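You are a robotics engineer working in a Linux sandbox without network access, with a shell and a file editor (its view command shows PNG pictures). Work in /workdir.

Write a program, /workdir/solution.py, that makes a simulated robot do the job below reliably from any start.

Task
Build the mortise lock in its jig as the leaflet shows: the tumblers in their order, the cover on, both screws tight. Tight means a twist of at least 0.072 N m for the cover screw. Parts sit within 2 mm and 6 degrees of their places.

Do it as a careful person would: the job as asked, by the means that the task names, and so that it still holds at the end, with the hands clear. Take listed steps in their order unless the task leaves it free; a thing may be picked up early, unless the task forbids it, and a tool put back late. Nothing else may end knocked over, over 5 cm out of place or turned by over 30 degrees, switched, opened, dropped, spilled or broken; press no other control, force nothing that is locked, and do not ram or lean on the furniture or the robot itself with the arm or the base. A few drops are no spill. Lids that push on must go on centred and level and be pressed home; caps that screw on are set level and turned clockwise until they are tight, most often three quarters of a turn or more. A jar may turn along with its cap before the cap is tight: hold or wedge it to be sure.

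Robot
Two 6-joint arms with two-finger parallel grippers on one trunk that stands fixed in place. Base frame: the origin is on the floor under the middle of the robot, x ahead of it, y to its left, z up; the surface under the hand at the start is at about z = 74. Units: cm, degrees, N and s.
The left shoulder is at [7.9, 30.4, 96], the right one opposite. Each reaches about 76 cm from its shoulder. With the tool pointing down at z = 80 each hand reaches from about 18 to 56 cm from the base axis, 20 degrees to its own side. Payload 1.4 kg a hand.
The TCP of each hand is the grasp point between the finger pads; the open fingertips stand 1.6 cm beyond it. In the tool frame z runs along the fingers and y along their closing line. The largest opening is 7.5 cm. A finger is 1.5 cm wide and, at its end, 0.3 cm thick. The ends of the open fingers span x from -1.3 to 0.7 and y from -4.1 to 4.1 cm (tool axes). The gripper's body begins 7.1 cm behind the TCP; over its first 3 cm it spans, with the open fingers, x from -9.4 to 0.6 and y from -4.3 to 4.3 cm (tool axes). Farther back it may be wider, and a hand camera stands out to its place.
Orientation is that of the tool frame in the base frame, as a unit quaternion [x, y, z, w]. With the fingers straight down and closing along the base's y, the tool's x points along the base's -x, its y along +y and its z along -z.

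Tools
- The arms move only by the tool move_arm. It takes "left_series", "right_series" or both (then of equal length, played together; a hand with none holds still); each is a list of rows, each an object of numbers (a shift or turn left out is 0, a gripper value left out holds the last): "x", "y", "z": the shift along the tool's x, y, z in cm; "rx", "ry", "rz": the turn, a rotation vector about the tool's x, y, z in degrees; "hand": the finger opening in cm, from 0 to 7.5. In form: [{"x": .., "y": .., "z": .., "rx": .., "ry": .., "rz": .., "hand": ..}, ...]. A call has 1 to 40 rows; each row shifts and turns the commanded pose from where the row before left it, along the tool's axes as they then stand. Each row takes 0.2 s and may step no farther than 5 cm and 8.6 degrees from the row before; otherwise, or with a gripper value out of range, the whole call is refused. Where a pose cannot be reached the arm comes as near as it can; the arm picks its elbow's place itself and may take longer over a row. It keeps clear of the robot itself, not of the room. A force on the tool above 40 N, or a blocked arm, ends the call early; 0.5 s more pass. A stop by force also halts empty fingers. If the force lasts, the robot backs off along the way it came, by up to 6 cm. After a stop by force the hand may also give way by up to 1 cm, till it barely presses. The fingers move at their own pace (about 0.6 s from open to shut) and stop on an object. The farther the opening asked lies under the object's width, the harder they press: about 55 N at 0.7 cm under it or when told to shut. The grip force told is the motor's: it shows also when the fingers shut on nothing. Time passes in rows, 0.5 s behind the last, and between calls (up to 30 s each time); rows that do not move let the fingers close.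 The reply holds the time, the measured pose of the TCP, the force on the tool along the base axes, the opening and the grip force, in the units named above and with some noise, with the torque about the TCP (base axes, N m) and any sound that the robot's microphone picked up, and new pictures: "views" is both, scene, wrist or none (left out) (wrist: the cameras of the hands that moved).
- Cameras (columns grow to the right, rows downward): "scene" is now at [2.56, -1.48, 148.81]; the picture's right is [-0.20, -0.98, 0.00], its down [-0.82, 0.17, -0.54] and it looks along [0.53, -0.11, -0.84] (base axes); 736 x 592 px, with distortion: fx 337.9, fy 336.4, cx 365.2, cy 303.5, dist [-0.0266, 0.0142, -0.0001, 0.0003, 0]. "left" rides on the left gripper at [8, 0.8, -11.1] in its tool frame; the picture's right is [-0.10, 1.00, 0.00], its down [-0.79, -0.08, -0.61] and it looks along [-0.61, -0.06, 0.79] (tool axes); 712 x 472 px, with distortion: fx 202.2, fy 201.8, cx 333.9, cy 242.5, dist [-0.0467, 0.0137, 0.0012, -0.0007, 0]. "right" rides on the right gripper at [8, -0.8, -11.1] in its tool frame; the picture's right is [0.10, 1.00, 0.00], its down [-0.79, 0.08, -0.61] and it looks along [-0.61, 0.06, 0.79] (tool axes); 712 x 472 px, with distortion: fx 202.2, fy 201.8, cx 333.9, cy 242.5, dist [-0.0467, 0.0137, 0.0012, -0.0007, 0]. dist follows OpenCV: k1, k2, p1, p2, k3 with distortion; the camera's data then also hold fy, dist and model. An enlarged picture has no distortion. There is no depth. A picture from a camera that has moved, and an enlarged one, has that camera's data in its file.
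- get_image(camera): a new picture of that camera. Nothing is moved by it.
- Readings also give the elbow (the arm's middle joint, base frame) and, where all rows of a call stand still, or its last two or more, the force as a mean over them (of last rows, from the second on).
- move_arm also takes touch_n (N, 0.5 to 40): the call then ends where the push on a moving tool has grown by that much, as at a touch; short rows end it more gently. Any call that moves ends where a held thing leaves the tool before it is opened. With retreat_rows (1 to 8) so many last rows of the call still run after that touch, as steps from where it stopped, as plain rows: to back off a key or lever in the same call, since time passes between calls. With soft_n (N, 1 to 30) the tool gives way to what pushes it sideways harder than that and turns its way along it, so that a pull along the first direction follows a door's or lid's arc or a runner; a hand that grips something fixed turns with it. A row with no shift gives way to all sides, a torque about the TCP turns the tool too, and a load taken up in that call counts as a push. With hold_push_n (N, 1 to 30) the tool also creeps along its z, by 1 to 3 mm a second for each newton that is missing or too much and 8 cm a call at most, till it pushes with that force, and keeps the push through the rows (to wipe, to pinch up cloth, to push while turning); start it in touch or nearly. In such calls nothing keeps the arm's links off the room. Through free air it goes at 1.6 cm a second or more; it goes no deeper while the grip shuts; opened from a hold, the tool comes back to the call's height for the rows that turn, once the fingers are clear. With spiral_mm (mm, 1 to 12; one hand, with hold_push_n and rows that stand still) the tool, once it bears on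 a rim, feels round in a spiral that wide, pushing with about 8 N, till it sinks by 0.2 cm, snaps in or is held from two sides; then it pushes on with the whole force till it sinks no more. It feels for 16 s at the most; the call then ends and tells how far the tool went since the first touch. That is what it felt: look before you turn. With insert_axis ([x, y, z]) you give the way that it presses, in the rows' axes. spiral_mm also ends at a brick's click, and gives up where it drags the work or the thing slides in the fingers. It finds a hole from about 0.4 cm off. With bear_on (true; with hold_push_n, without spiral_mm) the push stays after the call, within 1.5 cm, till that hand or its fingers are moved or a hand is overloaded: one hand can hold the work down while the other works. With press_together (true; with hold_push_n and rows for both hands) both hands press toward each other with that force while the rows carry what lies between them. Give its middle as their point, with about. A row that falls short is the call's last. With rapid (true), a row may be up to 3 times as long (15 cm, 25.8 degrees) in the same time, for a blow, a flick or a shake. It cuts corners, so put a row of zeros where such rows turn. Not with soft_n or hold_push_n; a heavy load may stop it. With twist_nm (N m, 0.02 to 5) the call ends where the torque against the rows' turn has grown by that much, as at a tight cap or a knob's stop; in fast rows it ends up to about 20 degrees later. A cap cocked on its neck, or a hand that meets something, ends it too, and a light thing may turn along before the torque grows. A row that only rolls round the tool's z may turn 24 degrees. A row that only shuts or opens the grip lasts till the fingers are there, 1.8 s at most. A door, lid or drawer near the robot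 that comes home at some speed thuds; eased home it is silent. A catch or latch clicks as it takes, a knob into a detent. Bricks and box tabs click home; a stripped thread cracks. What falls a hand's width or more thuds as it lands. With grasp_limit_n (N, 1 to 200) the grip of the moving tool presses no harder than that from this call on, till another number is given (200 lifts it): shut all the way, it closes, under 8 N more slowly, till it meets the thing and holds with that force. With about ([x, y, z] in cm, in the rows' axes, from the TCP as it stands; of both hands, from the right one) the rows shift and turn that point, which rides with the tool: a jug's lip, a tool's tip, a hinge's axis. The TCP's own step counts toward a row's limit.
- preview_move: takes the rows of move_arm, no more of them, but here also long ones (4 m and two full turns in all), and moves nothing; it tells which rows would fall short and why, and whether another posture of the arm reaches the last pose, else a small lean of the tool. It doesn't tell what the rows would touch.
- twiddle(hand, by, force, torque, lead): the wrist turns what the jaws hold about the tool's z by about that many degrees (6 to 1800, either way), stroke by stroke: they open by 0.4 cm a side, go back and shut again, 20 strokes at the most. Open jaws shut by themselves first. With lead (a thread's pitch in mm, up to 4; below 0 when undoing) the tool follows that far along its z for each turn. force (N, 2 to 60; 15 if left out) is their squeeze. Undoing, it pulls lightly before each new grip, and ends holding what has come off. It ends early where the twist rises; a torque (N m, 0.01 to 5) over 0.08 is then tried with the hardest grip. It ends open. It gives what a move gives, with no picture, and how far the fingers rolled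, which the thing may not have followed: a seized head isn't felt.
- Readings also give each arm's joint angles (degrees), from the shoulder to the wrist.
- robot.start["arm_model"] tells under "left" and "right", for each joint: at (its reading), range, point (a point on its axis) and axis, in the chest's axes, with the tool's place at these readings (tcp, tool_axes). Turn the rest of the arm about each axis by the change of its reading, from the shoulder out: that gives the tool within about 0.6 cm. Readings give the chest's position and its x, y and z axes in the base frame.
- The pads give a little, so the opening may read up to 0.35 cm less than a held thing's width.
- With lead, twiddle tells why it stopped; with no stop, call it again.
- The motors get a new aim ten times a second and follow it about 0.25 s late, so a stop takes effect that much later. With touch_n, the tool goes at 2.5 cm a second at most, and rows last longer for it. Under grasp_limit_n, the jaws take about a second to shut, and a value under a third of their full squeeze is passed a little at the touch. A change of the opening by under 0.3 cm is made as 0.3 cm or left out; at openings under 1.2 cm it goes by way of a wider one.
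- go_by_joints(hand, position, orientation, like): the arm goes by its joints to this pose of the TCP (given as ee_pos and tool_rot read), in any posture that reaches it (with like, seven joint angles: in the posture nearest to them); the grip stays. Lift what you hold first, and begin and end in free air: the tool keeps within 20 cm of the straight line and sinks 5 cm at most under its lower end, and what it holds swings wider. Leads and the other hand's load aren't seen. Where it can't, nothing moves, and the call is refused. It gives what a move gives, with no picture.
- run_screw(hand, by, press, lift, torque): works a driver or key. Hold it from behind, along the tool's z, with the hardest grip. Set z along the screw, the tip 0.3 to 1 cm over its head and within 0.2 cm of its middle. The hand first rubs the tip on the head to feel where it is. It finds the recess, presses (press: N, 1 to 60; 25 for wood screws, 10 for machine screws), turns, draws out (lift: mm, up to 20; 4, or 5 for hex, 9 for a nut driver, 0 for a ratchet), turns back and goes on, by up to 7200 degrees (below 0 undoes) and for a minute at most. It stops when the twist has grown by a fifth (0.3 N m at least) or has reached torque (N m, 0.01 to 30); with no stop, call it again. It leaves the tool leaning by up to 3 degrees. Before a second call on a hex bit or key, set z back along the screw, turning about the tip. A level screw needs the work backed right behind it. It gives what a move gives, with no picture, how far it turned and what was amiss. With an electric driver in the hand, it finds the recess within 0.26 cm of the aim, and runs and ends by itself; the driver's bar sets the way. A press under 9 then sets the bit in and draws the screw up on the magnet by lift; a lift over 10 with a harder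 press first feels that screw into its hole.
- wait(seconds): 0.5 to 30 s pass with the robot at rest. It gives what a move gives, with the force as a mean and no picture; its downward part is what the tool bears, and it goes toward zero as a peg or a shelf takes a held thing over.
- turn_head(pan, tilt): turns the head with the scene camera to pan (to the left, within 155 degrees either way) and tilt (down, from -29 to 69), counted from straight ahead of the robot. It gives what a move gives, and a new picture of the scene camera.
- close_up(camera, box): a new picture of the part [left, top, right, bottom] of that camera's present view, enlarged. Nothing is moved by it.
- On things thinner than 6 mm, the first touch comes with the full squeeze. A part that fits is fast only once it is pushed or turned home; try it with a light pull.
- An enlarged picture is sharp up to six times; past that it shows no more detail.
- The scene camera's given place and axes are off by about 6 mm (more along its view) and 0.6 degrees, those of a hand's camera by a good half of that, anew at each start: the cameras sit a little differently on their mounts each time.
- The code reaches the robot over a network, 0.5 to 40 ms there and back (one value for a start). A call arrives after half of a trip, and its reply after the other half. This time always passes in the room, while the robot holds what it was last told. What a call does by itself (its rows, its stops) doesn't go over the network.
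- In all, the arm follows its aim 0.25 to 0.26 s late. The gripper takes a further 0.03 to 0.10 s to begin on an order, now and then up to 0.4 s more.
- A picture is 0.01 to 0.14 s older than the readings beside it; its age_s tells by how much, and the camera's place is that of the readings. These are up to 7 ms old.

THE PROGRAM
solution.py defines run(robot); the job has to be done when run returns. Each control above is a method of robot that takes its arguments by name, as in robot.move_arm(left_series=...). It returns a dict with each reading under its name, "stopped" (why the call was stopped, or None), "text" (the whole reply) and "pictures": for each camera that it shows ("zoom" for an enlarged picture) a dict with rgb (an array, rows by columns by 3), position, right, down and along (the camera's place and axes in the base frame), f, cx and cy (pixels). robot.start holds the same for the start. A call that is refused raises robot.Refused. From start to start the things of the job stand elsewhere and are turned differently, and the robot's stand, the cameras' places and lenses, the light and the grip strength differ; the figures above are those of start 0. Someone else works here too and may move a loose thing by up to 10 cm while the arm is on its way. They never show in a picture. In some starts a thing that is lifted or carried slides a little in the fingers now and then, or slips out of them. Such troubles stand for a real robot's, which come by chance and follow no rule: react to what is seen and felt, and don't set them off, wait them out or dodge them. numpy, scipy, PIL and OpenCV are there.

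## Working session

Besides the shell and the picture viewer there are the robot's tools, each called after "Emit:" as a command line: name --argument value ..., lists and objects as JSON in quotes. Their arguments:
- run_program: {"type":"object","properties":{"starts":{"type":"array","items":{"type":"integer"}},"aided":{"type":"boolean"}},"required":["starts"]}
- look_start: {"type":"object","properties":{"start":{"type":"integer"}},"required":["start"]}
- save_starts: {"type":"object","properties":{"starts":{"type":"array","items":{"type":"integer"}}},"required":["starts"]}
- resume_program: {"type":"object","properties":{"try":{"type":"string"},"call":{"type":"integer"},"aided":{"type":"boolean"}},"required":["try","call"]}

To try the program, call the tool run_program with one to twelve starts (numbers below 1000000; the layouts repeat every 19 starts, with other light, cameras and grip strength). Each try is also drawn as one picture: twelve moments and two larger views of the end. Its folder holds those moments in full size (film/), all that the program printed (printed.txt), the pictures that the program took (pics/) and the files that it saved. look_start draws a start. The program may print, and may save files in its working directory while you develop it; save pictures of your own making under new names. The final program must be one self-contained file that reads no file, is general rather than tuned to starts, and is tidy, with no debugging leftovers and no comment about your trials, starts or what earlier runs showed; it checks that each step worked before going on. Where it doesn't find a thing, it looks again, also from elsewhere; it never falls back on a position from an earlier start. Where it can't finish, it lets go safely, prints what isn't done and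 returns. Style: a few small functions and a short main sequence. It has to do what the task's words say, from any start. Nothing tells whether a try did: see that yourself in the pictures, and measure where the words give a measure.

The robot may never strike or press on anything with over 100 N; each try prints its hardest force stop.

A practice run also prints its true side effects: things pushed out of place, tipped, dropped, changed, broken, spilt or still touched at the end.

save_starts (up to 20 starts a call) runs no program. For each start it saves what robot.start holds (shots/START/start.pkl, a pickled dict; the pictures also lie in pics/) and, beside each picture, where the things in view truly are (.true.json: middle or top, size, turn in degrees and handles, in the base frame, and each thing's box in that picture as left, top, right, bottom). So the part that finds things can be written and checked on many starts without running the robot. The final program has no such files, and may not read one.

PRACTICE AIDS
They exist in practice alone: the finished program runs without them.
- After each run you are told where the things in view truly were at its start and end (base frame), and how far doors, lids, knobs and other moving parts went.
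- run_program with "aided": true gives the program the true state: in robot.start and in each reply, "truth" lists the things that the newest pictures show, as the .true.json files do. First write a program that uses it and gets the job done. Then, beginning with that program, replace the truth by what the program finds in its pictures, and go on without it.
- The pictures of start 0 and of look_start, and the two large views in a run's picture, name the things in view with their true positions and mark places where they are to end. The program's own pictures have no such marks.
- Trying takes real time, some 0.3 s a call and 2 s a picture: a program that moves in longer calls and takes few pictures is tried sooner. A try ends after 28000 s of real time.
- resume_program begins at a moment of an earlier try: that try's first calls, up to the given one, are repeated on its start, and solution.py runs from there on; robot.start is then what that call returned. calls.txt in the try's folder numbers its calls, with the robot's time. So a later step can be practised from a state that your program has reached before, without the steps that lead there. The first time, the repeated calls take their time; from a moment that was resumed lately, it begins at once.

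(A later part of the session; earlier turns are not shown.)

Emit:
run_program --starts '[9,10,13,15]'

```text
start 9: the program ran to its end; ended at 90 s after 49 calls; force stops 0; side effects: mortise tools power is still touched; picture: runs/067_start9/film.png
truly, at the start (base frame, cm): latch bolt middle [59.2, 31.9, 75.1], turned -99.0 degrees; bolt spring middle [55.2, 18.2, 75.1], turned -106.0 degrees; spindle follower middle [43.7, 16.7, 75.6], turned 128.0 degrees; return rocker middle [35.2, 32.0, 74.7], turned -117.0 degrees; throw cam middle [35.2, 26.8, 74.7], turned -109.0 degrees; clutch motor middle [42.6, 44.3, 74.7], turned 160.0 degrees; deadbolt middle [53.0, -52.0, 74.8], turned 95.0 degrees; black tumbler middle [38.7, -37.0, 75.4], turned -90.0 degrees; steel tumbler middle [38.7, -26.0, 75.5], turned -90.0 degrees; bolt switch middle [52.7, -35.9, 75.2], turned 6.0 degrees; mortise cover middle [36.6, -27.1, 76.3], turned -98.0 degrees; cover screw middle [28.5, -38.5, 74.3], turned -171.0 degrees; cover screw middle [44.4, -57.9, 74.3], turned -119.0 degrees; bolt parts board middle [43.0, -33.0, 74.8], turned -90.0 degrees; cover plate rest middle [36.5, -5.0, 74.7], turned -90.0 degrees; mortise case middle [50.3, -5.0, 76.0], turned -90.0 degrees
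truly, at the end (base frame, cm): latch bolt middle [59.2, 31.9, 75.1], turned -99.0 degrees; bolt spring middle [55.2, 18.2, 75.1], turned -106.0 degrees; spindle follower middle [43.7, 16.7, 75.6], turned 128.0 degrees; return rocker middle [35.2, 32.0, 74.7], turned -117.0 degrees; throw cam middle [35.2, 26.8, 74.7], turned -109.0 degrees; clutch motor middle [42.6, 44.3, 74.7], turned 160.0 degrees; deadbolt middle [53.0, -52.0, 74.8], turned 95.0 degrees; black tumbler middle [38.7, -37.0, 75.4], turned -90.0 degrees; bolt switch middle [52.7, -35.9, 75.2], turned 6.0 degrees; mortise cover middle [36.6, -27.1, 76.3], turned -98.0 degrees; cover screw middle [28.5, -38.5, 74.3], turned -171.0 degrees; electric cross screwdriver middle [70.3, -28.6, 98.4], turned -101.0 degrees; way bar (green end pushed in: it drives in; red: o middle [69.8, -28.5, 93.3], slid to 0.5 (shut -0.5, open 0.5); electric cross screwdriver shaft middle [70.4, -28.6, 88.0], turned to -0.4 degrees (shut 0.0, open 360.0); cross screwdriver middle [68.5, -36.6, 84.1], turned -99.0 degrees; tool block middle [69.0, -32.6, 77.5], turned -99.0 degrees
truly, parts that move: way bar (green end pushed in: it drives in; red: o slides from -5 (shut) to 5 (open) mm: 5 at the start, 5 to 5 on the way, 5 at the end; electric cross screwdriver shaft turns from 0 (shut) to 360 (open) degrees: -0.3 at the start, -0.4 to -0.3 on the way, -0.4 at the end

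start 10: the program ran to its end; ended at 92 s after 46 calls; force stops 0; side effects: mortise tools power is still touched; picture: runs/067_start10/film.png
truly, at the start (base frame, cm): latch bolt middle [50.2, 38.4, 75.0], turned 105.0 degrees; bolt spring middle [50.3, 22.9, 75.1], turned -99.0 degrees; spindle follower middle [38.2, 9.2, 75.1], turned 25.0 degrees; return rocker middle [37.1, 26.7, 75.2], turned -166.0 degrees; throw cam middle [63.9, 26.9, 74.7], turned -13.0 degrees; clutch motor middle [56.1, 19.0, 75.0], turned 118.0 degrees; deadbolt middle [37.2, -47.8, 75.1], turned -99.0 degrees; brass tumbler middle [44.4, -34.5, 75.4], turned -103.0 degrees; black tumbler middle [43.1, -39.9, 75.4], turned -103.0 degrees; steel tumbler middle [45.7, -29.2, 75.4], turned -103.0 degrees; bolt switch middle [32.8, -41.1, 74.7], turned 174.0 degrees; mortise cover middle [40.5, -10.3, 76.0], turned -73.0 degrees; cover screw middle [58.3, -38.1, 74.7], turned 2.0 degrees; cover screw middle [47.1, -44.1, 74.8], turned -51.0 degrees; bolt parts board middle [48.3, -37.0, 74.8], turned -103.0 degrees; cover plate rest middle [42.3, -3.2, 74.7], turned -97.0 degrees
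truly, at the end (base frame, cm): latch bolt middle [50.2, 38.4, 75.0], turned 105.0 degrees; bolt spring middle [50.3, 22.9, 75.1], turned -99.0 degrees; spindle follower middle [38.2, 9.2, 75.1], turned 25.0 degrees; return rocker middle [37.1, 26.7, 75.2], turned -166.0 degrees; throw cam middle [63.9, 26.9, 74.7], turned -13.0 degrees; clutch motor middle [56.1, 19.0, 75.0], turned 118.0 degrees; brass tumbler middle [44.4, -34.5, 75.4], turned -103.0 degrees; steel tumbler middle [45.7, -29.2, 75.4], turned -103.0 degrees; mortise cover middle [41.5, -13.2, 75.8], turned -74.0 degrees; cover screw middle [58.3, -38.1, 74.7], turned 2.0 degrees; electric cross screwdriver middle [77.2, -30.3, 97.4], turned -124.0 degrees; way bar (green end pushed in: it drives in; red: o middle [76.8, -30.0, 92.3], slid to 0.5 (shut -0.5, open 0.5); electric cross screwdriver shaft middle [77.3, -30.3, 87.0], turned to 0.1 degrees (shut 0.0, open 360.0); cross screwdriver middle [73.0, -37.1, 84.1], turned -123.0 degrees; tool block middle [75.2, -33.7, 77.5], turned -123.0 degrees; mortise lock leaflet middle [76.9, 1.5, 87.3], turned -94.0 degrees
truly, parts that move: way bar (green end pushed in: it drives in; red: o slides from -5 (shut) to 5 (open) mm: 5 at the start, 5 to 5 on the way, 5 at the end; electric cross screwdriver shaft turns from 0 (shut) to 360 (open) degrees: 0.1 at the start, 0.1 to 0.1 on the way, 0.1 at the end

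start 13: the program ran to its end; ended at 95 s after 50 calls; force stops 0; side effects: mortise tools power is still touched; picture: runs/067_start13/film.png
truly, at the start (base frame, cm): latch bolt middle [58.6, 17.1, 75.1], turned -104.0 degrees; bolt spring middle [50.3, 18.6, 75.1], turned -84.0 degrees; spindle follower middle [37.0, 19.5, 75.6], turned 150.0 degrees; return rocker middle [46.5, 30.4, 75.2], turned -129.0 degrees; throw cam middle [63.4, 29.0, 74.7], turned 19.0 degrees; clutch motor middle [46.4, 23.9, 75.2], turned -177.0 degrees; deadbolt middle [53.7, -34.9, 75.2], turned -117.0 degrees; brass tumbler middle [43.4, -37.1, 75.4], turned -95.0 degrees; black tumbler middle [42.9, -42.6, 75.4], turned -95.0 degrees; steel tumbler middle [43.9, -31.6, 75.4], turned -95.0 degrees; bolt switch middle [41.2, -58.0, 74.7], turned -94.0 degrees; mortise cover middle [39.8, -7.0, 76.2], turned -85.0 degrees; cover screw middle [41.8, -19.3, 74.3], turned -12.0 degrees; cover screw middle [48.6, -43.9, 74.9], turned 4.0 degrees; cover plate rest middle [39.7, -7.0, 74.7], turned -85.0 degrees; mortise case middle [55.3, -10.0, 76.0], turned -90.0 degrees
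truly, at the end (base frame, cm): latch bolt middle [58.6, 17.1, 75.1], turned -104.0 degrees; bolt spring middle [50.3, 18.6, 75.1], turned -84.0 degrees; spindle follower middle [37.0, 19.5, 75.6], turned 150.0 degrees; return rocker middle [46.5, 30.4, 75.2], turned -129.0 degrees; throw cam middle [63.4, 29.0, 74.7], turned 19.0 degrees; clutch motor middle [46.4, 23.9, 75.2], turned -177.0 degrees; deadbolt middle [53.7, -34.9, 75.2], turned -117.0 degrees; brass tumbler middle [43.4, -37.1, 75.4], turned -95.0 degrees; black tumbler middle [42.9, -42.6, 75.4], turned -95.0 degrees; steel tumbler middle [43.9, -31.6, 75.4], turned -95.0 degrees; mortise cover middle [39.8, -7.0, 76.2], turned -85.0 degrees; cover screw middle [41.8, -19.3, 74.3], turned -12.0 degrees; electric cross screwdriver middle [71.2, -36.2, 97.8], turned -115.0 degrees; way bar (green end pushed in: it drives in; red: o middle [70.9, -36.0, 92.8], slid to 0.5 (shut -0.5, open 0.5); electric cross screwdriver shaft middle [71.5, -36.3, 87.4], turned to 0.5 degrees (shut 0.0, open 360.0); cross screwdriver middle [67.6, -43.2, 84.1], turned -112.0 degrees
truly, parts that move: way bar (green end pushed in: it drives in; red: o slides from -5 (shut) to 5 (open) mm: 5 at the start, 5 to 5 on the way, 5 at the end; electric cross screwdriver shaft turns from 0 (shut) to 360 (open) degrees: 0.5 at the start, 0.5 to 0.5 on the way, 0.5 at the end

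start 15: the program ran to its end; ended at 92 s after 50 calls; force stops 0; side effects: mortise tools power is still touched; picture: runs/067_start15/film.png
truly, at the start (base frame, cm): latch bolt middle [43.6, 29.9, 75.2], turned -49.0 degrees; bolt spring middle [53.0, 19.7, 75.1], turned -84.0 degrees; spindle follower middle [29.1, 27.2, 75.1], turned 75.0 degrees; return rocker middle [54.7, -2.9, 74.7], turned -16.0 degrees; throw cam middle [54.3, 14.7, 75.2], turned -143.0 degrees; clutch motor middle [56.7, 3.0, 74.7], turned 63.0 degrees; deadbolt middle [50.0, -33.7, 75.2], turned -177.0 degrees; brass tumbler middle [40.3, -37.9, 75.4], turned -87.0 degrees; black tumbler middle [40.6, -43.4, 75.4], turned -87.0 degrees; steel tumbler middle [40.1, -32.4, 75.4], turned -87.0 degrees; bolt switch middle [48.4, -41.0, 75.2], turned -85.0 degrees; mortise cover middle [33.0, -8.5, 76.2], turned -95.0 degrees; cover screw middle [38.3, -55.2, 74.3], turned 91.0 degrees; cover plate rest middle [30.7, -10.2, 74.7], turned -94.0 degrees; mortise case middle [45.3, -10.0, 76.0], turned -90.0 degrees; bolt parts board middle [44.7, -39.2, 74.8], turned -87.0 degrees
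truly, at the end (base frame, cm): latch bolt middle [43.6, 29.9, 75.2], turned -49.0 degrees; bolt spring middle [53.0, 19.7, 75.1], turned -84.0 degrees; spindle follower middle [29.1, 27.2, 75.1], turned 75.0 degrees; return rocker middle [54.7, -2.9, 74.7], turned -16.0 degrees; throw cam middle [54.3, 14.7, 75.2], turned -143.0 degrees; clutch motor middle [56.7, 3.0, 74.7], turned 63.0 degrees; deadbolt middle [50.0, -33.7, 75.2], turned -177.0 degrees; brass tumbler middle [40.3, -37.9, 75.4], turned -87.0 degrees; black tumbler middle [40.6, -43.4, 75.4], turned -87.0 degrees; steel tumbler middle [40.1, -32.4, 75.4], turned -87.0 degrees; bolt switch middle [48.4, -41.0, 75.2], turned -85.0 degrees; mortise cover middle [33.0, -8.5, 76.2], turned -95.0 degrees; electric cross screwdriver middle [67.8, -34.9, 97.7], turned -120.0 degrees; way bar (green end pushed in: it drives in; red: o middle [67.5, -34.7, 92.6], slid to 0.5 (shut -0.5, open 0.5); electric cross screwdriver shaft middle [68.1, -34.9, 87.3], turned to -0.1 degrees (shut 0.0, open 360.0); cross screwdriver middle [63.5, -42.1, 84.1], turned -117.0 degrees
truly, parts that move: way bar (green end pushed in: it drives in; red: o slides from -5 (shut) to 5 (open) mm: 5 at the start, 5 to 5 on the way, 5 at the end; electric cross screwdriver shaft turns from 0 (shut) to 360 (open) degrees: -0.1 at the start, -0.1 to -0.1 on the way, -0.1 at the end
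```

```bash
cd /workdir/dev; for s in 9 10 13 15; do echo "== $s"; sed -n '/===== driver/,$p' ../runs/067_start$s/log.txt | cut -c1-260; done
```

```text
== 9
[29 71s] ===== driver
[31 76s] refine 0031r q 0.83 [ 0.02  0.12 -0.   -0.15  0.07  0.31]
[33 78s] refine 0033r q 0.80 [ 0.07 -0.31 -0.16  0.17  0.17 -0.11]
[36 82s]   grip 0 4.19 57.0
[36 82s] took h-11 t60 [  4.39  45.75  73.46  -2.04 103.96   6.52] [ 69.46 -28.62  96.44]
[36 82s] ===== took
[36 82s] cm/N [0.9  0.03 1.1 ] [ 0.   -0.47 -0.33 -0.92  0.09 -0.02]
[37 85s] bear [ 0.26 -0.06  0.62] [-0.17 -0.71 -0.05] [4.5, -0.2, -3.9] [0.04, 0.09, 0.0] 77.4
[38 87s]   STOPPED move_arm stopped in row 3 (right hand): the arm was blocked; the commanded pose is now the measured one
[38 87s]   BLOCKED clock: 79.0
left_ee_pos: [10.02, 54.09, 101.92]
left_tool_rot: [-0.644, 0.763, 0.034, 0.032]
left_ft_force: [0.0, 0.2, -0.3]
left_ft_torque: [-0.02, 0.0, -0.02]
left_gripper_width: 7.5
left_gripper_force: 0.2
left_joint angles: [-80.2, -0.7, 0.0, 95.6, 79.8, 90.6, 0.1]
left_elbow: [6.29, 31.7, 122.4]
right_ee_pos: [70.12, -28.61, 94.97]
right_tool_rot: [0.078, 0.842, -0.053, 0.531]
right_ft_force: [2.0, -1.0, -2.4]
right_ft_torque: [-0.05, -0.29, 0.0]
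right_gripper_width: 4.17
right_gripper_force: 57.3
right_joint angles: [4.4, 43.7, 0.0, 73.3, -0.6, 103.9, 6.4]
right_elbow: [26.2, -28.4, 115.09]
right joints allow a turn about the tool's z of: [110.0, -120.0]
chest position: [0.01, 0.0, 96.
[38 87s] step [ 0.04 -0.03  1.96] [-0.03 -0.82  0.16] [2.0, -1.0, -2.4] [-0.05, -0.29, 0.0] 79.0
[39 89s] step [-0.22 -0.03  1.94] [-0.04  0.67 -0.06] [-3.3, -1.3, -3.4] [-0.03, -0.37, -0.02] 80.1
[40 91s] step [-0.58 -0.02  2.25] [ 0.02  1.33 -0.08] [-0.8, -0.4, -6.3] [0.03, -0.37, -0.03] 81.2
[41 93s] step [-0.67  0.12  2.71] [ 0.13  1.42 -0.03] [4.0, 0.1, -5.1] [0.0, -0.2, -0.02] 82.4
[42 95s] step [-0.66  0.07  3.56] [0.03 0.92 0.08] [4.9, 0.2, -4.0] [0.1, -0.17, -0.03] 83.5
[43 96s] step [-0.75 -0.08  4.58] [-0.    1.02 -0.08] [-3.4, 0.5, -6.1] [0.11, -0.25, -0.03] 84.6
[44 98s] step [-0.08  0.08  6.94] [-0.01 -0.    0.  ] [-2.2, -0.4, -4.3] [0.02, -0.05, -0.01] 85.9
[45 99s] step [ 0.11 -0.37  8.47] [-0.47 -0.11  0.14] [-8.1, -0.4, -5.4] [0.02, -0.09, 0.0] 87.0
[46 101s] rest None [ 0.11 -0.35  8.5 ] [-0.52 -0.1   0.24] [-5.3, -0.2, -4.6] [-0.02, -0.08, -0.02] 88.1
[47 102s] rest None [ 0.11 -0.36  8.5 ] [-0.52 -0.1   0.24] [-4.9, 0.4, -5.0] [0.02, -0.06, -0.03] 89.2
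[48 104s] rest None [ 0.17 -0.34  8.51] [-0.48 -0.27  0.14] [-4.8, -0.7, -4.4] [0.0, -0.05, -0.02] 90.3
[49 105s] ===== end
== 10
[30 73s] ===== driver
[32 80s] refine 0032r q 0.82 [-0.58 -0.18  0.    0.42 -0.09 -0.33]
[34 82s] refine 0034r q 0.81 [ 0.09  0.11 -0.01  0.13  0.01 -0.86]
[37 85s]   grip 0 4.2 51.1
[37 85s] took h-35 t90 [  8.79  73.2   47.96 -31.36 133.36  -0.6 ] [ 78.04 -30.81  96.59]
[37 85s] ===== took
[37 85s] cm/N [0.68 0.1  1.16] [-0.   -0.51 -0.32 -0.88 -0.   -0.02]
[38 88s] bear [ 0.21 -0.06  0.37] [ 0.03 -0.44 -0.18] [2.7, 0.8, -5.2] [0.09, 0.11, -0.01] 84.0
[39 90s] step [ 0.31 -0.02  2.44] [ 0.07 -1.13  0.26] [2.1, -0.3, -4.4] [-0.03, 0.05, -0.02] 85.1
[40 92s] step [0.17 0.14 3.86] [ 0.37 -0.97  0.  ] [1.1, -0.9, -5.8] [-0.09, -0.18, 0.0] 86.2
[41 94s] step [0.02 0.18 5.85] [ 0.21 -0.15 -0.05] [-6.5, -2.1, -4.3] [0.0, -0.04, 0.07] 87.4
[42 95s] step [-0.21 -0.24  7.67] [-0.23  0.07 -0.08] [-0.6, 0.8, -5.0] [0.02, -0.03, 0.01] 88.7
[43 97s] rest None [-0.2  -0.2   7.71] [-0.08  0.02 -0.08] [0.3, 0.4, -4.3] [-0.02, -0.04, 0.04] 89.8
[44 98s] rest None [-0.17 -0.2   7.74] [-0.1  -0.06 -0.05] [0.4, 0.6, -5.2] [0.01, -0.08, -0.01] 91.0
[45 100s] rest None [-0.17 -0.2   7.77] [-0.1  -0.06 -0.05] [0.5, 0.4, -4.6] [0.03, -0.05, -0.01] 92.1
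[46 100s] ===== end
== 13
[30 70s] ===== driver
[32 78s] refine 0032r q 0.84 [-0.18 -0.31  0.03 -0.11  0.03 -0.21]
[34 79s] refine 0034r q 0.83 [-0.03  0.   -0.12  0.1   0.52  0.13]
[37 83s]   grip 0 4.16 55.1
[37 83s] took h-25 t65 [ -0.26  47.73  74.28  -8.99 112.61   9.16] [ 70.58 -36.84  96.51]
[37 83s] ===== took
[37 83s] cm/N [ 0.87 -0.05  1.13] [-0.   -0.48 -0.33 -0.94  0.11 -0.  ]
[38 86s] bear [0.24 0.02 0.48] [ 0.05 -0.43  0.22] [-3.2, 1.1, -6.2] [0.08, 0.0, -0.06] 81.5
[39 89s]   STOPPED move_arm stopped in row 3 (right hand): the arm was blocked; the commanded pose is now the measured one
[39 89s]   BLOCKED clock: 83.2
left_ee_pos: [10.18, 54.3, 102.14]
left_tool_rot: [-0.642, 0.765, 0.034, 0.039]
left_ft_force: [0.7, -0.2, 0.8]
left_ft_torque: [-0.03, 0.03, -0.03]
left_gripper_width: 7.52
left_gripper_force: 0.0
left_joint angles: [-80.1, -0.7, 0.0, 95.1, 79.7, 90.1, -0.2]
left_elbow: [6.31, 31.61, 122.4]
right_ee_pos: [70.82, -35.95, 94.76]
right_tool_rot: [0.175, 0.804, -0.119, 0.556]
right_ft_force: [0.7, -1.0, -2.7]
right_ft_torque: [-0.09, -0.23, -0.02]
right_gripper_width: 4.16
right_gripper_force: 55.2
right_joint angles: [-0.2, 45.8, 0.0, 73.6, -6.9, 112.4, 9.2]
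right_elbow: [26.89, -30.11, 114.39]
right joints allow a turn about the tool's z of: [110.0, -120.0]
chest position: [0.0, -
[39 89s] step [0.04 0.12 1.92] [ 0.08 -0.54  0.14] [0.7, -1.0, -2.7] [-0.09, -0.23, -0.02] 83.2
[40 91s] step [-0.61  0.25  2.22] [0.56 0.88 0.07] [0.7, 0.2, -3.9] [-0.07, -0.32, -0.01] 84.3
[41 93s] step [-0.75  0.31  2.85] [0.5  1.48 0.36] [-2.2, 0.2, -4.7] [0.08, -0.24, -0.02] 85.4
[42 95s] step [-0.69  0.33  3.12] [0.32 1.43 0.41] [-1.5, 0.8, -4.2] [0.12, -0.16, -0.01] 86.6
[43 97s] step [-0.58  0.16  3.63] [0.04 1.33 0.38] [-2.0, 0.4, -4.2] [0.12, -0.06, 0.01] 87.7
[44 98s] step [-0.57  0.13  4.37] [0.1  1.31 0.29] [-3.9, 0.5, -5.7] [0.13, -0.06, 0.04] 89.0
[45 101s] step [-0.52  0.11  5.74] [-0.02  0.75  0.29] [-4.7, 1.2, -5.5] [0.16, 0.05, 0.01] 90.3
[46 103s] step [ 0.36 -0.65  8.28] [-0.6  -1.28 -1.  ] [0.2, 0.2, -3.9] [0.04, 0.0, 0.05] 91.7
[47 104s] rest None [ 0.36 -0.65  8.3 ] [-0.56 -1.29 -0.85] [0.0, 0.5, -4.4] [0.06, -0.03, 0.03] 92.8
[48 105s] rest None [ 0.38 -0.68  8.32] [-0.62 -1.35 -1.02] [-0.3, 0.6, -4.4] [0.05, -0.05, 0.02] 94.0
[49 106s] rest None [ 0.41 -0.68  8.37] [-0.62 -1.35 -1.02] [-0.2, 0.5, -5.0] [-0.01, -0.07, 0.01] 95.1
[50 107s] ===== end
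== 15
[30 67s] ===== driver
[32 74s] refine 0032r q 0.85 [-0.65  0.25  0.23 -0.03  0.26 -0.36]
[34 76s] refine 0034r q 0.77 [ 0.1  -0.04 -0.25 -0.19  0.02  0.39]
[37 78s]   grip 0 4.19 52.5
[37 78s] took h-29 t57 [ -0.25  42.22  75.64   4.18 112.66  17.18] [ 67.94 -34.46  96.59]
[37 78s] ===== took
[37 78s] cm/N [ 0.88 -0.04  1.01] [-0.   -0.46 -0.32 -0.86  0.12  0.04]
[38 82s] bear [ 0.24 -0.05  0.47] [-0.14 -0.58  0.02] [-0.4, -0.5, -5.1] [0.0, 0.04, 0.04] 78.2
[39 84s]   STOPPED move_arm stopped in row 3 (right hand): the arm was blocked; the commanded pose is now the measured one
[39 84s]   BLOCKED clock: 79.8
left_ee_pos: [10.21, 54.38, 102.12]
left_tool_rot: [-0.641, 0.766, 0.032, 0.039]
left_ft_force: [-0.7, -0.8, 0.3]
left_ft_torque: [0.02, 0.02, 0.03]
left_gripper_width: 7.5
left_gripper_force: 0.1
left_joint angles: [-80.1, -0.4, 0.0, 94.9, 79.8, 90.0, -0.4]
left_elbow: [6.3, 31.79, 122.39]
right_ee_pos: [67.54, -35.4, 94.93]
right_tool_rot: [0.222, 0.833, -0.099, 0.498]
right_ft_force: [-0.2, -1.2, -2.2]
right_ft_torque: [-0.12, -0.2, 0.05]
right_gripper_width: 4.19
right_gripper_force: 51.8
right_joint angles: [-0.2, 41.0, 0.0, 74.7, 6.0, 112.5, 16.9]
right_elbow: [25.31, -30.1, 115.91]
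right joints allow a turn about the tool's z of: [100.0, -130.0]
chest position: [0.0, -0.01
[39 84s] step [-0.01  0.05  1.41] [-0.07 -0.28  0.29] [-0.2, -1.2, -2.2] [-0.12, -0.2, 0.05] 79.8
[40 86s] step [-0.47  0.13  1.66] [0.24 0.78 0.17] [-4.9, -0.6, -5.5] [-0.11, -0.36, 0.02] 81.0
[41 88s] step [-0.63  0.17  2.31] [0.34 1.18 0.18] [-2.0, -0.2, -5.3] [-0.08, -0.29, 0.01] 82.1
[42 91s] step [-0.65  0.33  2.65] [0.29 1.24 0.3 ] [-1.4, -1.0, -4.9] [0.0, -0.2, 0.05] 83.2
[43 92s] step [-0.56  0.1   3.35] [0.21 1.11 0.14] [-3.7, 0.6, -4.8] [-0.01, -0.1, -0.07] 84.3
[44 94s] step [-0.52  0.12  4.26] [0.22 0.94 0.03] [0.4, -0.7, -5.1] [0.07, -0.05, 0.02] 85.5
[45 96s] step [-0.53  0.06  5.29] [0.03 1.   0.18] [-0.2, -0.3, -6.3] [0.14, -0.03, 0.0] 86.8
[46 98s] step [ 0.49 -0.19  8.08] [-0.31 -1.29 -0.26] [-0.8, -0.7, -5.2] [0.08, -0.12, 0.01] 88.1
[47 100s] rest None [ 0.49 -0.2   8.17] [-0.31 -1.29 -0.26] [-0.4, -0.2, -5.2] [0.09, -0.08, 0.0] 89.3
[48 101s] rest None [ 0.5  -0.19  8.19] [-0.31 -1.29 -0.26] [-0.5, -0.7, -5.1] [0.05, -0.09, 0.05] 90.4
[49 102s] rest None [ 0.5  -0.2   8.21] [-0.31 -1.29 -0.26] [0.6, -1.1, -4.6] [0.07, -0.05, 0.01] 91.5
[50 103s] ===== end
```

View /workdir/runs/067_start10/film.png

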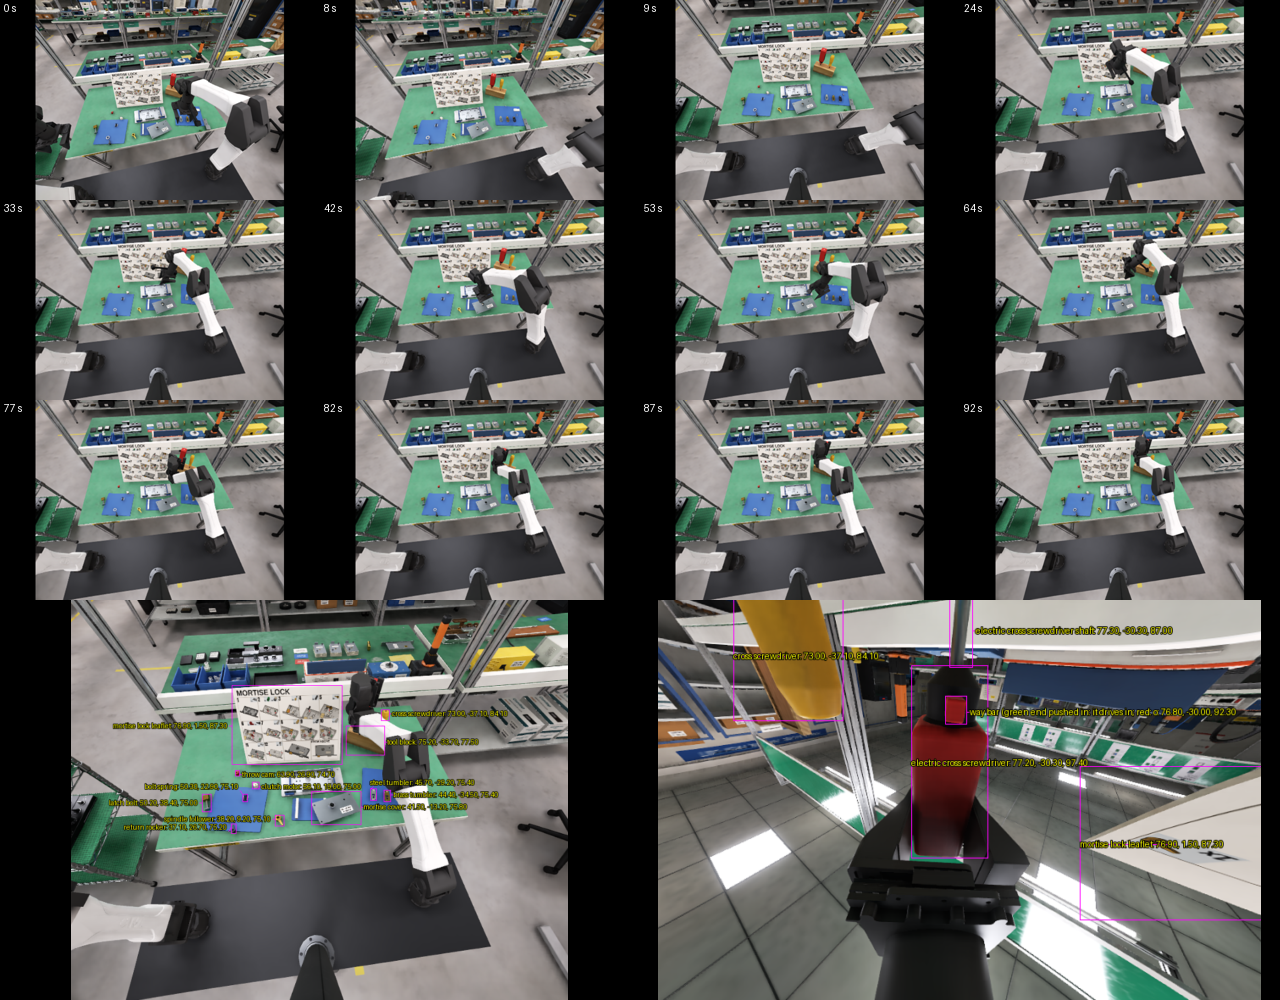

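```bash
cd /workdir/dev; cat v_geom.py
```

```text
from functools import cached_property
from itertools import product

import cv2
import numpy as np
from numpy.linalg import inv
from scipy.optimize import least_squares
from scipy.spatial import ConvexHull
from scipy.spatial.transform import Rotation


# ---------------------------------------------------------------- poses (4 x 4 matrices, cm and degrees)

def shift(x=0.0, y=0.0, z=0.0):
    T = np.eye(4)
    T[:3, 3] = x, y, z
    return T


def turn(x=0.0, y=0.0, z=0.0):
    T = np.eye(4)
    T[:3, :3] = cv2.Rodrigues(np.radians([x, y, z]).astype(float))[0]
    return T


def apply(T, points):
    return np.asarray(points, float) @ T[:3, :3].T + T[:3, 3]


def carry(T, balls):
    """Balls (x, y, z, radius) under each of a stack of poses."""
    points = balls[..., :3] @ T[..., :3, :3].swapaxes(-1, -2) + T[..., None, :3, 3]
    return np.concatenate([points, np.broadcast_to(balls[..., 3:4], (*points.shape[:-1], 1))], -1)


def rotvec(T):
    return Rotation.from_matrix(T[..., :3, :3]).as_rotvec(degrees=True)


def standing_on(base):
    """A turn that makes this direction point down."""
    return turn(y=np.degrees(np.arccos(-base[2].clip(-1, 1)))) @ turn(z=-np.degrees(np.arctan2(base[1], base[0])))


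def as_pose(six):
    return shift(*six[:3]) @ turn(*six[3:])


def as_six(T):
    return np.concatenate([T[..., :3, 3], rotvec(T)], -1)


def yaw_of(T):
    return np.degrees(np.arctan2(T[1, 0] - T[0, 1], T[0, 0] + T[1, 1]))


def wrap(angle):
    return (angle + 180) % 360 - 180


def norm(v):
    return float(np.linalg.norm(v))


# ---------------------------------------------------------------- shapes made of convex pieces

def box(x0, x1, y0, y1, z0, z1):
    return np.array([(x, y, z) for x in (x0, x1) for y in (y0, y1) for z in (z0, z1)], float)


def lathe(x, y, *rings, sides=24):
    """Upright round body through rings given as (radius, z)."""
    a = np.arange(sides) * 2 * np.pi / sides
    return np.vstack([np.c_[x + r * np.cos(a), y + r * np.sin(a), np.full(sides, z)] for r, z in rings])


def disc(x, y, r, z0, z1, sides=24):
    return lathe(x, y, (r, z0), (r, z1), sides=sides)


def rod(*rings, sides=16):
    """Round body along x through rings given as (radius, x)."""
    return lathe(0, 0, *rings, sides=sides)[:, [2, 0, 1]]


def plate(outline, z0, z1):
    return np.array([(x, y, z) for x, y in outline for z in (z0, z1)], float)


def hull(points):
    """Face planes of a convex piece, and its edges with the normals to either side."""
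    h = ConvexHull(points)
    ends, normals = [], []
    for i, (corners, others) in enumerate(zip(h.simplices, h.neighbors)):
        for k, j in enumerate(others):
            if i < j and h.equations[i, :3] @ h.equations[j, :3] < 0.9999:
                ends.append(np.delete(corners, k))
                normals.append((h.equations[i, :3], h.equations[j, :3]))
    return np.unique(h.equations.round(6), axis=0), np.array(ends), np.array(normals)


def ray_span(planes, points, eye):
    """The stretch of each sight line, from the point (0) to the eye (1), that lies inside a convex piece."""
    height = points @ planes[:, :3].T + planes[:, 3]
    slope = planes[:, :3] @ eye + planes[:, 3] - height
    t = -height / np.where(np.abs(slope) < 1e-9, 1e-9, slope)
    return np.where(slope < 0, t, 0).max(1).clip(0), np.where(slope >= 0, t, 1).min(1).clip(None, 1)


class Shape:
    """A rigid thing. Each piece is a cloud of corner points, or a tuple of such a cloud and the holes in it.

    colours names each piece's colour; the last name also goes for the remaining pieces.
    """

    def __init__(self, *pieces, colours='grey'):
        self.colours = (colours.split() + colours.split()[-1:] * len(pieces))[:len(pieces)]
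        self.pieces, self.clouds = [], []
        corners, ends, normals, hollow = [], [], [], []
        for piece in pieces:
            clouds = piece if isinstance(piece, tuple) else (piece,)
            self.clouds.append(clouds)
            self.pieces.append([])
            for k, cloud in enumerate(clouds):
                planes, e, n = hull(cloud)
                self.pieces[-1].append(planes)
                ends.append(e + sum(map(len, corners)))
                normals.append(n)
                hollow += [k > 0] * len(e)
                corners.append(cloud)
        self.corners, self.ends, self.normals = np.vstack(corners), np.vstack(ends), np.vstack(normals)
        self.hollow = np.array(hollow)
        self.crease = (self.normals[:, 0] * self.normals[:, 1]).sum(1) < 0.85
        self.points = np.insert(self.corners, 3, 0, 1)  # the corners as balls without size
        self.middle = (self.corners.min(0) + self.corners.max(0)) / 2
        self.radius = np.linalg.norm(self.corners - self.middle, axis=1).max()

    @cached_property
    def bases(self):
        """The directions that may point down when the shape has come to rest: its -z, then those after a tumble."""
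        solids, faces = [clouds[0] for clouds in self.clouds], hull(self.corners)[0]
        centre = np.average([cloud.mean(0) for cloud in solids], 0, [ConvexHull(cloud).volume for cloud in solids])
        heights = -(faces[:, :3] @ centre + faces[:, 3])
        stable = ((centre + heights[:, None] * faces[:, :3]) @ faces[:, :3].T + faces[:, 3]).max(1) < 0.002
        bases = [(0, 0, -1)]
        for k in np.argsort(heights):
            if stable[k] and heights[k] < 2.6 * heights.min() and (np.array(bases) @ faces[k, :3]).max() < 0.8:
                bases.append(faces[k, :3])
        return np.array(bases, float)

    def hides(self, points, eye, slack=0.03):
        """Which points (in the shape's frame) the shape hides from the eye; the eye's own housing does not count."""
        hidden = np.zeros(len(points), bool)
        sight = eye - points
        reach = np.linalg.norm(sight, axis=1)
        sight /= reach[:, None]
        for (body, *holes), (cloud, *_) in zip(self.pieces, self.clouds):
            middle = cloud.mean(0)
            near = np.linalg.norm(np.cross(middle - points, sight), axis=1) < np.linalg.norm(cloud - middle, axis=1).max()
            i = np.flatnonzero(near & ~hidden)
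            if len(i):
                a, b = ray_span(body, points[i], eye)
                inside = (b - a).clip(0) * (b < 1)
                for hole in holes:
                    c, d = ray_span(hole, points[i], eye)
                    inside -= (np.minimum(b, d) - np.maximum(a, c)).clip(0)
                hidden[i] = (inside * reach[i] > 0.001) & (b * reach[i] > slack)
        return hidden

    def gaps(self, points, reach):
        """At least how far points (in the shape's frame) are from the shape, up to reach; negative inside it."""
        gap = np.full(len(points), float(reach))
        near = np.flatnonzero(np.linalg.norm(points - self.middle, axis=1) < self.radius + reach)
        for (planes, *_), (cloud, *_) in zip(self.pieces, self.clouds):
            i = near[((points[near] > cloud.min(0) - reach) & (points[near] < cloud.max(0) + reach)).all(1)]
            gap[i] = np.minimum(gap[i], (points[i] @ planes[:, :3].T + planes[:, 3]).max(1))
        return gap

    def samples(self, eye, spacing):
        """Places on the edges that face the eye: corner numbers and the fraction between them."""
        a, b = self.corners[self.ends[:, 0]], self.corners[self.ends[:, 1]]
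        facing = np.einsum('ekj,ej->ek', self.normals, eye - a) > 0
        shown = np.where(self.hollow, self.crease, (facing[:, 0] != facing[:, 1]) | self.crease & facing[:, 0])
        total = np.r_[0, np.cumsum(np.linalg.norm(b - a, axis=1) * shown)]
        along = np.arange(spacing / 2, total[-1], spacing)
        e = np.searchsorted(total, along) - 1
        return self.ends[e], ((along - total[e]) / (total[e + 1] - total[e]))[:, None]

    def edges(self, eye, spacing):
        """Visible edge points and their directions."""
        ends, t = self.samples(eye, spacing)
        a, b = self.corners[ends[:, 0]], self.corners[ends[:, 1]]
        points = a + t * (b - a)
        seen = ~self.hides(points, eye)
        return points[seen], ((b - a) / np.linalg.norm(b - a, axis=1)[:, None])[seen]


def clearance(items, balls, reach=3.0):
    """For each set of balls (x, y, z, radius), its least gap to the placed shapes, up to reach."""
    flat = balls.reshape(-1, 4)
    gap = np.full(len(flat), reach)
    for (shape, T), chosen in product(items, (flat[:, 3] < 0.5, flat[:, 3] >= 0.5)):
        radii = flat[chosen, 3]
        gap[chosen] = np.minimum(gap[chosen], shape.gaps(apply(inv(T), flat[chosen, :3]), reach + radii.max(initial=0)) - radii)
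    return gap.reshape(balls.shape[:-1]).min(-1)


# ---------------------------------------------------------------- pictures and edge fitting

# log(red / green) and log(blue / green) of the colours on the bench
HUES = dict(mat=(-0.49, -0.25), blue=(-0.4, 0.47), grey=(0, 0), green=(-1.0, -0.62), red=(0.9, -0.1), gold=(0.15, -0.6))


class View:
    """An undistorted picture with its camera's pose."""

    def __init__(self, picture, pose=None):
        self.rgb = np.ascontiguousarray(picture['rgb'])
        self.f, self.centre = picture['f'], np.array([picture['cx'], picture['cy']])
        self.size = np.array(self.rgb.shape[1::-1])
        self.pose = camera_pose(picture) if pose is None else pose

    @cached_property
    def smooth(self):
        return cv2.GaussianBlur(np.sqrt(self.rgb.astype(np.float32) + 12) * 16, (0, 0), 0.9)

    @cached_property
    def colours(self):
        """A mask for each colour's name. Glare passes for gold too, and grey takes in all from black to white."""
        rgb = cv2.GaussianBlur(self.rgb, (0, 0), 0.8)
        log, light = np.log(rgb + np.float32(8)), rgb.max(2)
        u, v = log[..., 0] - log[..., 1], log[..., 2] - log[..., 1]
        nearest = np.argmin([(u - a) ** 2 + (v - b) ** 2 for a, b in HUES.values()], 0)
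        masks = {name: nearest == k for k, name in enumerate(HUES)}
        grey = masks['grey'] | (light < 28) & (nearest < 2)
        return dict(masks, grey=grey, black=grey & (light < 85), dark=grey & (light < 150), steel=grey & (light > 70),
                    white=grey & (light > 130), gold=masks['gold'] | grey & (light > 200) & (v < -0.12), ground=nearest < 2)

    def pixels(self, points):
        v = apply(inv(self.pose), points)
        return v[..., :2] / np.maximum(v[..., 2:], 0.1) * self.f + self.centre

    def sight(self, pixels):
        flat = (np.asarray(pixels, float) - self.centre) / self.f
        return np.concatenate([flat, np.ones_like(flat[..., :1])], -1) @ self.pose[:3, :3].T

    def on_level(self, pixels, z):
        ray = self.sight(pixels)
        return self.pose[:3, 3] + ray * (z - self.pose[2, 3]) / ray[..., 2:]

    def holds(self, pixels, margin=3):
        return ((pixels > margin) & (pixels < self.size - 1 - margin)).all(-1)

    def scale(self, point):
        """Pixels per cm at a point."""
        return self.f / max(apply(inv(self.pose), point)[2], 1.0)

    def steps(self, pixels, normals, reach):
        """Strength of the colour step at each whole offset along the normals."""
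        offsets = np.arange(-reach - 1, reach + 2)
        line = pixels[:, None] + offsets[None, :, None] * normals[:, None]
        across = normals[:, None, ::-1] * [1, -1]
        profile = sum(cv2.remap(self.smooth, (line + k * across).astype(np.float32), None, cv2.INTER_LINEAR,
                                borderMode=cv2.BORDER_REPLICATE) for k in (-2, 0, 2)) / 3
        return np.linalg.norm(profile[:, 2:] - profile[:, :-2], axis=2) / 2


def camera_pose(picture):
    T = shift(*picture['position'])
    T[:3, :3] = Rotation.from_matrix(np.c_[picture['right'], picture['down'], picture['along']]).as_matrix()
    return T


def image_normals(view, points, directions):
    pixels = view.pixels(points)
    tangent = view.pixels(points + 0.01 * directions) - pixels
    return pixels, tangent[:, ::-1] * [1, -1] / (np.linalg.norm(tangent, axis=1)[:, None] + 1e-9)


def edge_candidates(view, pixels, normals, reach, keep=5):
    """Offsets and strengths of the clearest picture edges across each model edge point."""
    step = view.steps(pixels, normals, reach)
    left, mid, right = step[:, :-2], step[:, 1:-1], step[:, 2:]
    offset = np.arange(1 - reach, reach) + (0.5 * (right - left) / np.maximum(2 * mid - left - right, 1e-6)).clip(-1, 1)
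    strength = ((mid >= left) & (mid > right)) * mid ** 2 / (mid ** 2 + 25) * mid ** 0.25 / 2
    best = np.argsort(-strength, axis=1)[:, :keep]
    return np.take_along_axis(offset, best, 1), np.take_along_axis(strength, best, 1)


def visible_edges(view, items, blockers=(), spacing=5):
    """Edge points and directions (base frame) of placed shapes that the view shows past the blockers."""
    eye, points, directions = view.pose[:3, 3], [], []
    for shape, T in items:
        P, D = shape.edges(apply(inv(T), eye), spacing / view.scale(apply(T, shape.middle)))
        P, D = apply(T, P), D @ T[:3, :3].T
        seen = view.holds(view.pixels(P))
        for other, U in [*items, *blockers]:
            if other is not shape or U is not T:
                seen[seen] = ~other.hides(apply(inv(U), P[seen]), apply(inv(U), eye))
        points.append(P[seen])
        directions.append(D[seen])
    return np.vstack(points), np.vstack(directions)


def moved(M, items):
    return [(shape, M @ T) for shape, T in items]


def edge_field(view, shrink):
    """Direction of the picture's edges, as doubled angles weighted by a saturating strength."""
    small = cv2.resize(view.smooth, None, fx=1 / shrink, fy=1 / shrink, interpolation=cv2.INTER_AREA)
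    gx, gy = cv2.Sobel(small, -1, 1, 0) / 8, cv2.Sobel(small, -1, 0, 1) / 8
    xx, yy, xy = (gx * gx).sum(2), (gy * gy).sum(2), (gx * gy).sum(2)
    return cv2.GaussianBlur(np.dstack([xx - yy, 2 * xy]) / (xx + yy + 30)[..., None], (0, 0), 0.8)


def slide_match(field, shrink, pixels, normals, reach):
    """The best shift (pixels) of edge points over an edge field, and how well they then agree."""
    spots = np.round((pixels + 0.5) / shrink - 0.5).astype(int)
    low, r = spots.min(0), int(reach / shrink) + 1
    width, height = spots.max(0) - low + 1
    stamp = np.zeros((height, width, 2), np.float32)
    np.add.at(stamp, (spots[:, 1] - low[1], spots[:, 0] - low[0]),
              np.c_[normals[:, 0] ** 2 - normals[:, 1] ** 2, 2 * normals[:, 0] * normals[:, 1]])
    area = cv2.warpAffine(field, np.array([[1.0, 0, r - low[0]], [0, 1, r - low[1]]]), (width + 2 * r, height + 2 * r),
                          flags=cv2.INTER_NEAREST)
    _, best, _, at = cv2.minMaxLoc(cv2.matchTemplate(area, stamp, cv2.TM_CCORR))
    return (np.array(at) - r) * shrink, best / len(pixels)


def search(view, items, reach, blockers=(), rolls=(0,), zooms=(1,)):
    """A rigid shift (base frame) that lays placed shapes onto the picture, within reach cm across the view."""
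    P, D = visible_edges(view, items, blockers, 4)
    if len(P) < 12:
        return np.eye(4)
    middle, eye = P.mean(0), view.pose[:3, 3]
    scale, sight = view.scale(middle), (middle - eye) / norm(middle - eye)
    shrink = int(np.clip(round(scale / 22), 2, 4))
    field, best = edge_field(view, shrink), (-1, None)
    for roll in rolls:
        for zoom in zooms:
            M = shift(*(eye + (middle - eye) / zoom)) @ turn(*(sight * roll)) @ shift(*-middle)
            offset, score = slide_match(field, shrink, *image_normals(view, apply(M, P), D @ M[:3, :3].T), reach * scale)
            best = max(best, (score, shift(*view.pose[:3, :2] @ offset / scale / zoom) @ M), key=lambda b: b[0])
    return best[1]


def fit(views, items, frame, slack, spread=4.0, blockers=(), expected=None):
    """Move placed shapes as one until their edges lie on the pictures' edges, starting about spread pixels off.

    slack is how far (three shifts, three turns, along the axes of frame) they may be from where they are
    expected. Returns the move (base frame) and how well their edges are found (0 to 1).
    """
    M, stiffness = np.eye(4), np.diag(1 / np.square(slack))
    expected = frame if expected is None else expected
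    for wide, narrow in (spread, spread / 2), (spread / 2, 1.2), (1.5, 1.0):
        F, J, offset, strength = M @ frame, [], [], []
        for view in views:
            P, D = visible_edges(view, moved(M, items), blockers)
            if len(P):
                pixels, normals = image_normals(view, P, D)
                G = np.stack([((view.pixels(P + axis * 1e-3) - pixels) * normals).sum(1) * 1e3 for axis in F[:3, :3].T], 1)
                J.append(np.c_[G, np.radians(np.cross(apply(inv(F), P), G))])
                o, s = edge_candidates(view, pixels, normals, int(2.5 * wide + 3))
                offset.append(o)
                strength.append(s)
        if sum(map(len, J)) < 12:
            return M, 0.0
        J, offset, strength, x = np.vstack(J), np.vstack(offset), np.vstack(strength), np.zeros(6)
        pull = stiffness @ as_six(inv(expected) @ F)
        for sigma in np.geomspace(wide, narrow, 14):
            like = strength * np.exp(-0.5 * ((offset - (J @ x)[:, None]) / sigma) ** 2)
            total = like.sum(1)
            w = total / (total + 0.35) / (1 + sigma) ** 2
            A = J.T @ (J * w[:, None]) + stiffness
            x = np.linalg.solve(A, J.T @ (w * (like * offset).sum(1) / (total + 1e-9)) - pull)
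        M = F @ as_pose(x) @ inv(frame)
    return M, float(np.mean(total / (total + 0.1)))


def locate(views, items, frame, slack, blockers, reach, turns=(np.eye(4),), spread=5, **scope):
    """Like fit, but tried also from the best matches within reach cm, for each of some turns about the frame's origin."""
    turns = [shift(*frame[:3, 3]) @ rotation @ shift(*-frame[:3, 3]) for rotation in turns]
    starts = [search(views[0], moved(M, items), reach, blockers, **scope) @ M for M in turns]
    if norm((starts[0] @ frame - frame)[:3, 3]) * views[0].scale(frame[:3, 3]) > spread:
        starts.insert(0, np.eye(4))
    if len(views) > 1:
        sight = (frame - views[0].pose)[:3, 3]
        starts += [shift(*sight * depth / norm(sight)) @ starts[-1] for depth in (-reach, reach)]
    fits = [fit(views, moved(M, items), M @ frame, slack, spread, blockers, frame) for M in starts]
    k = np.argmax([quality + 0.02 * (k == 0) for k, (_, quality) in enumerate(fits)])
    return fits[k][0] @ starts[k], fits[k][1]
```

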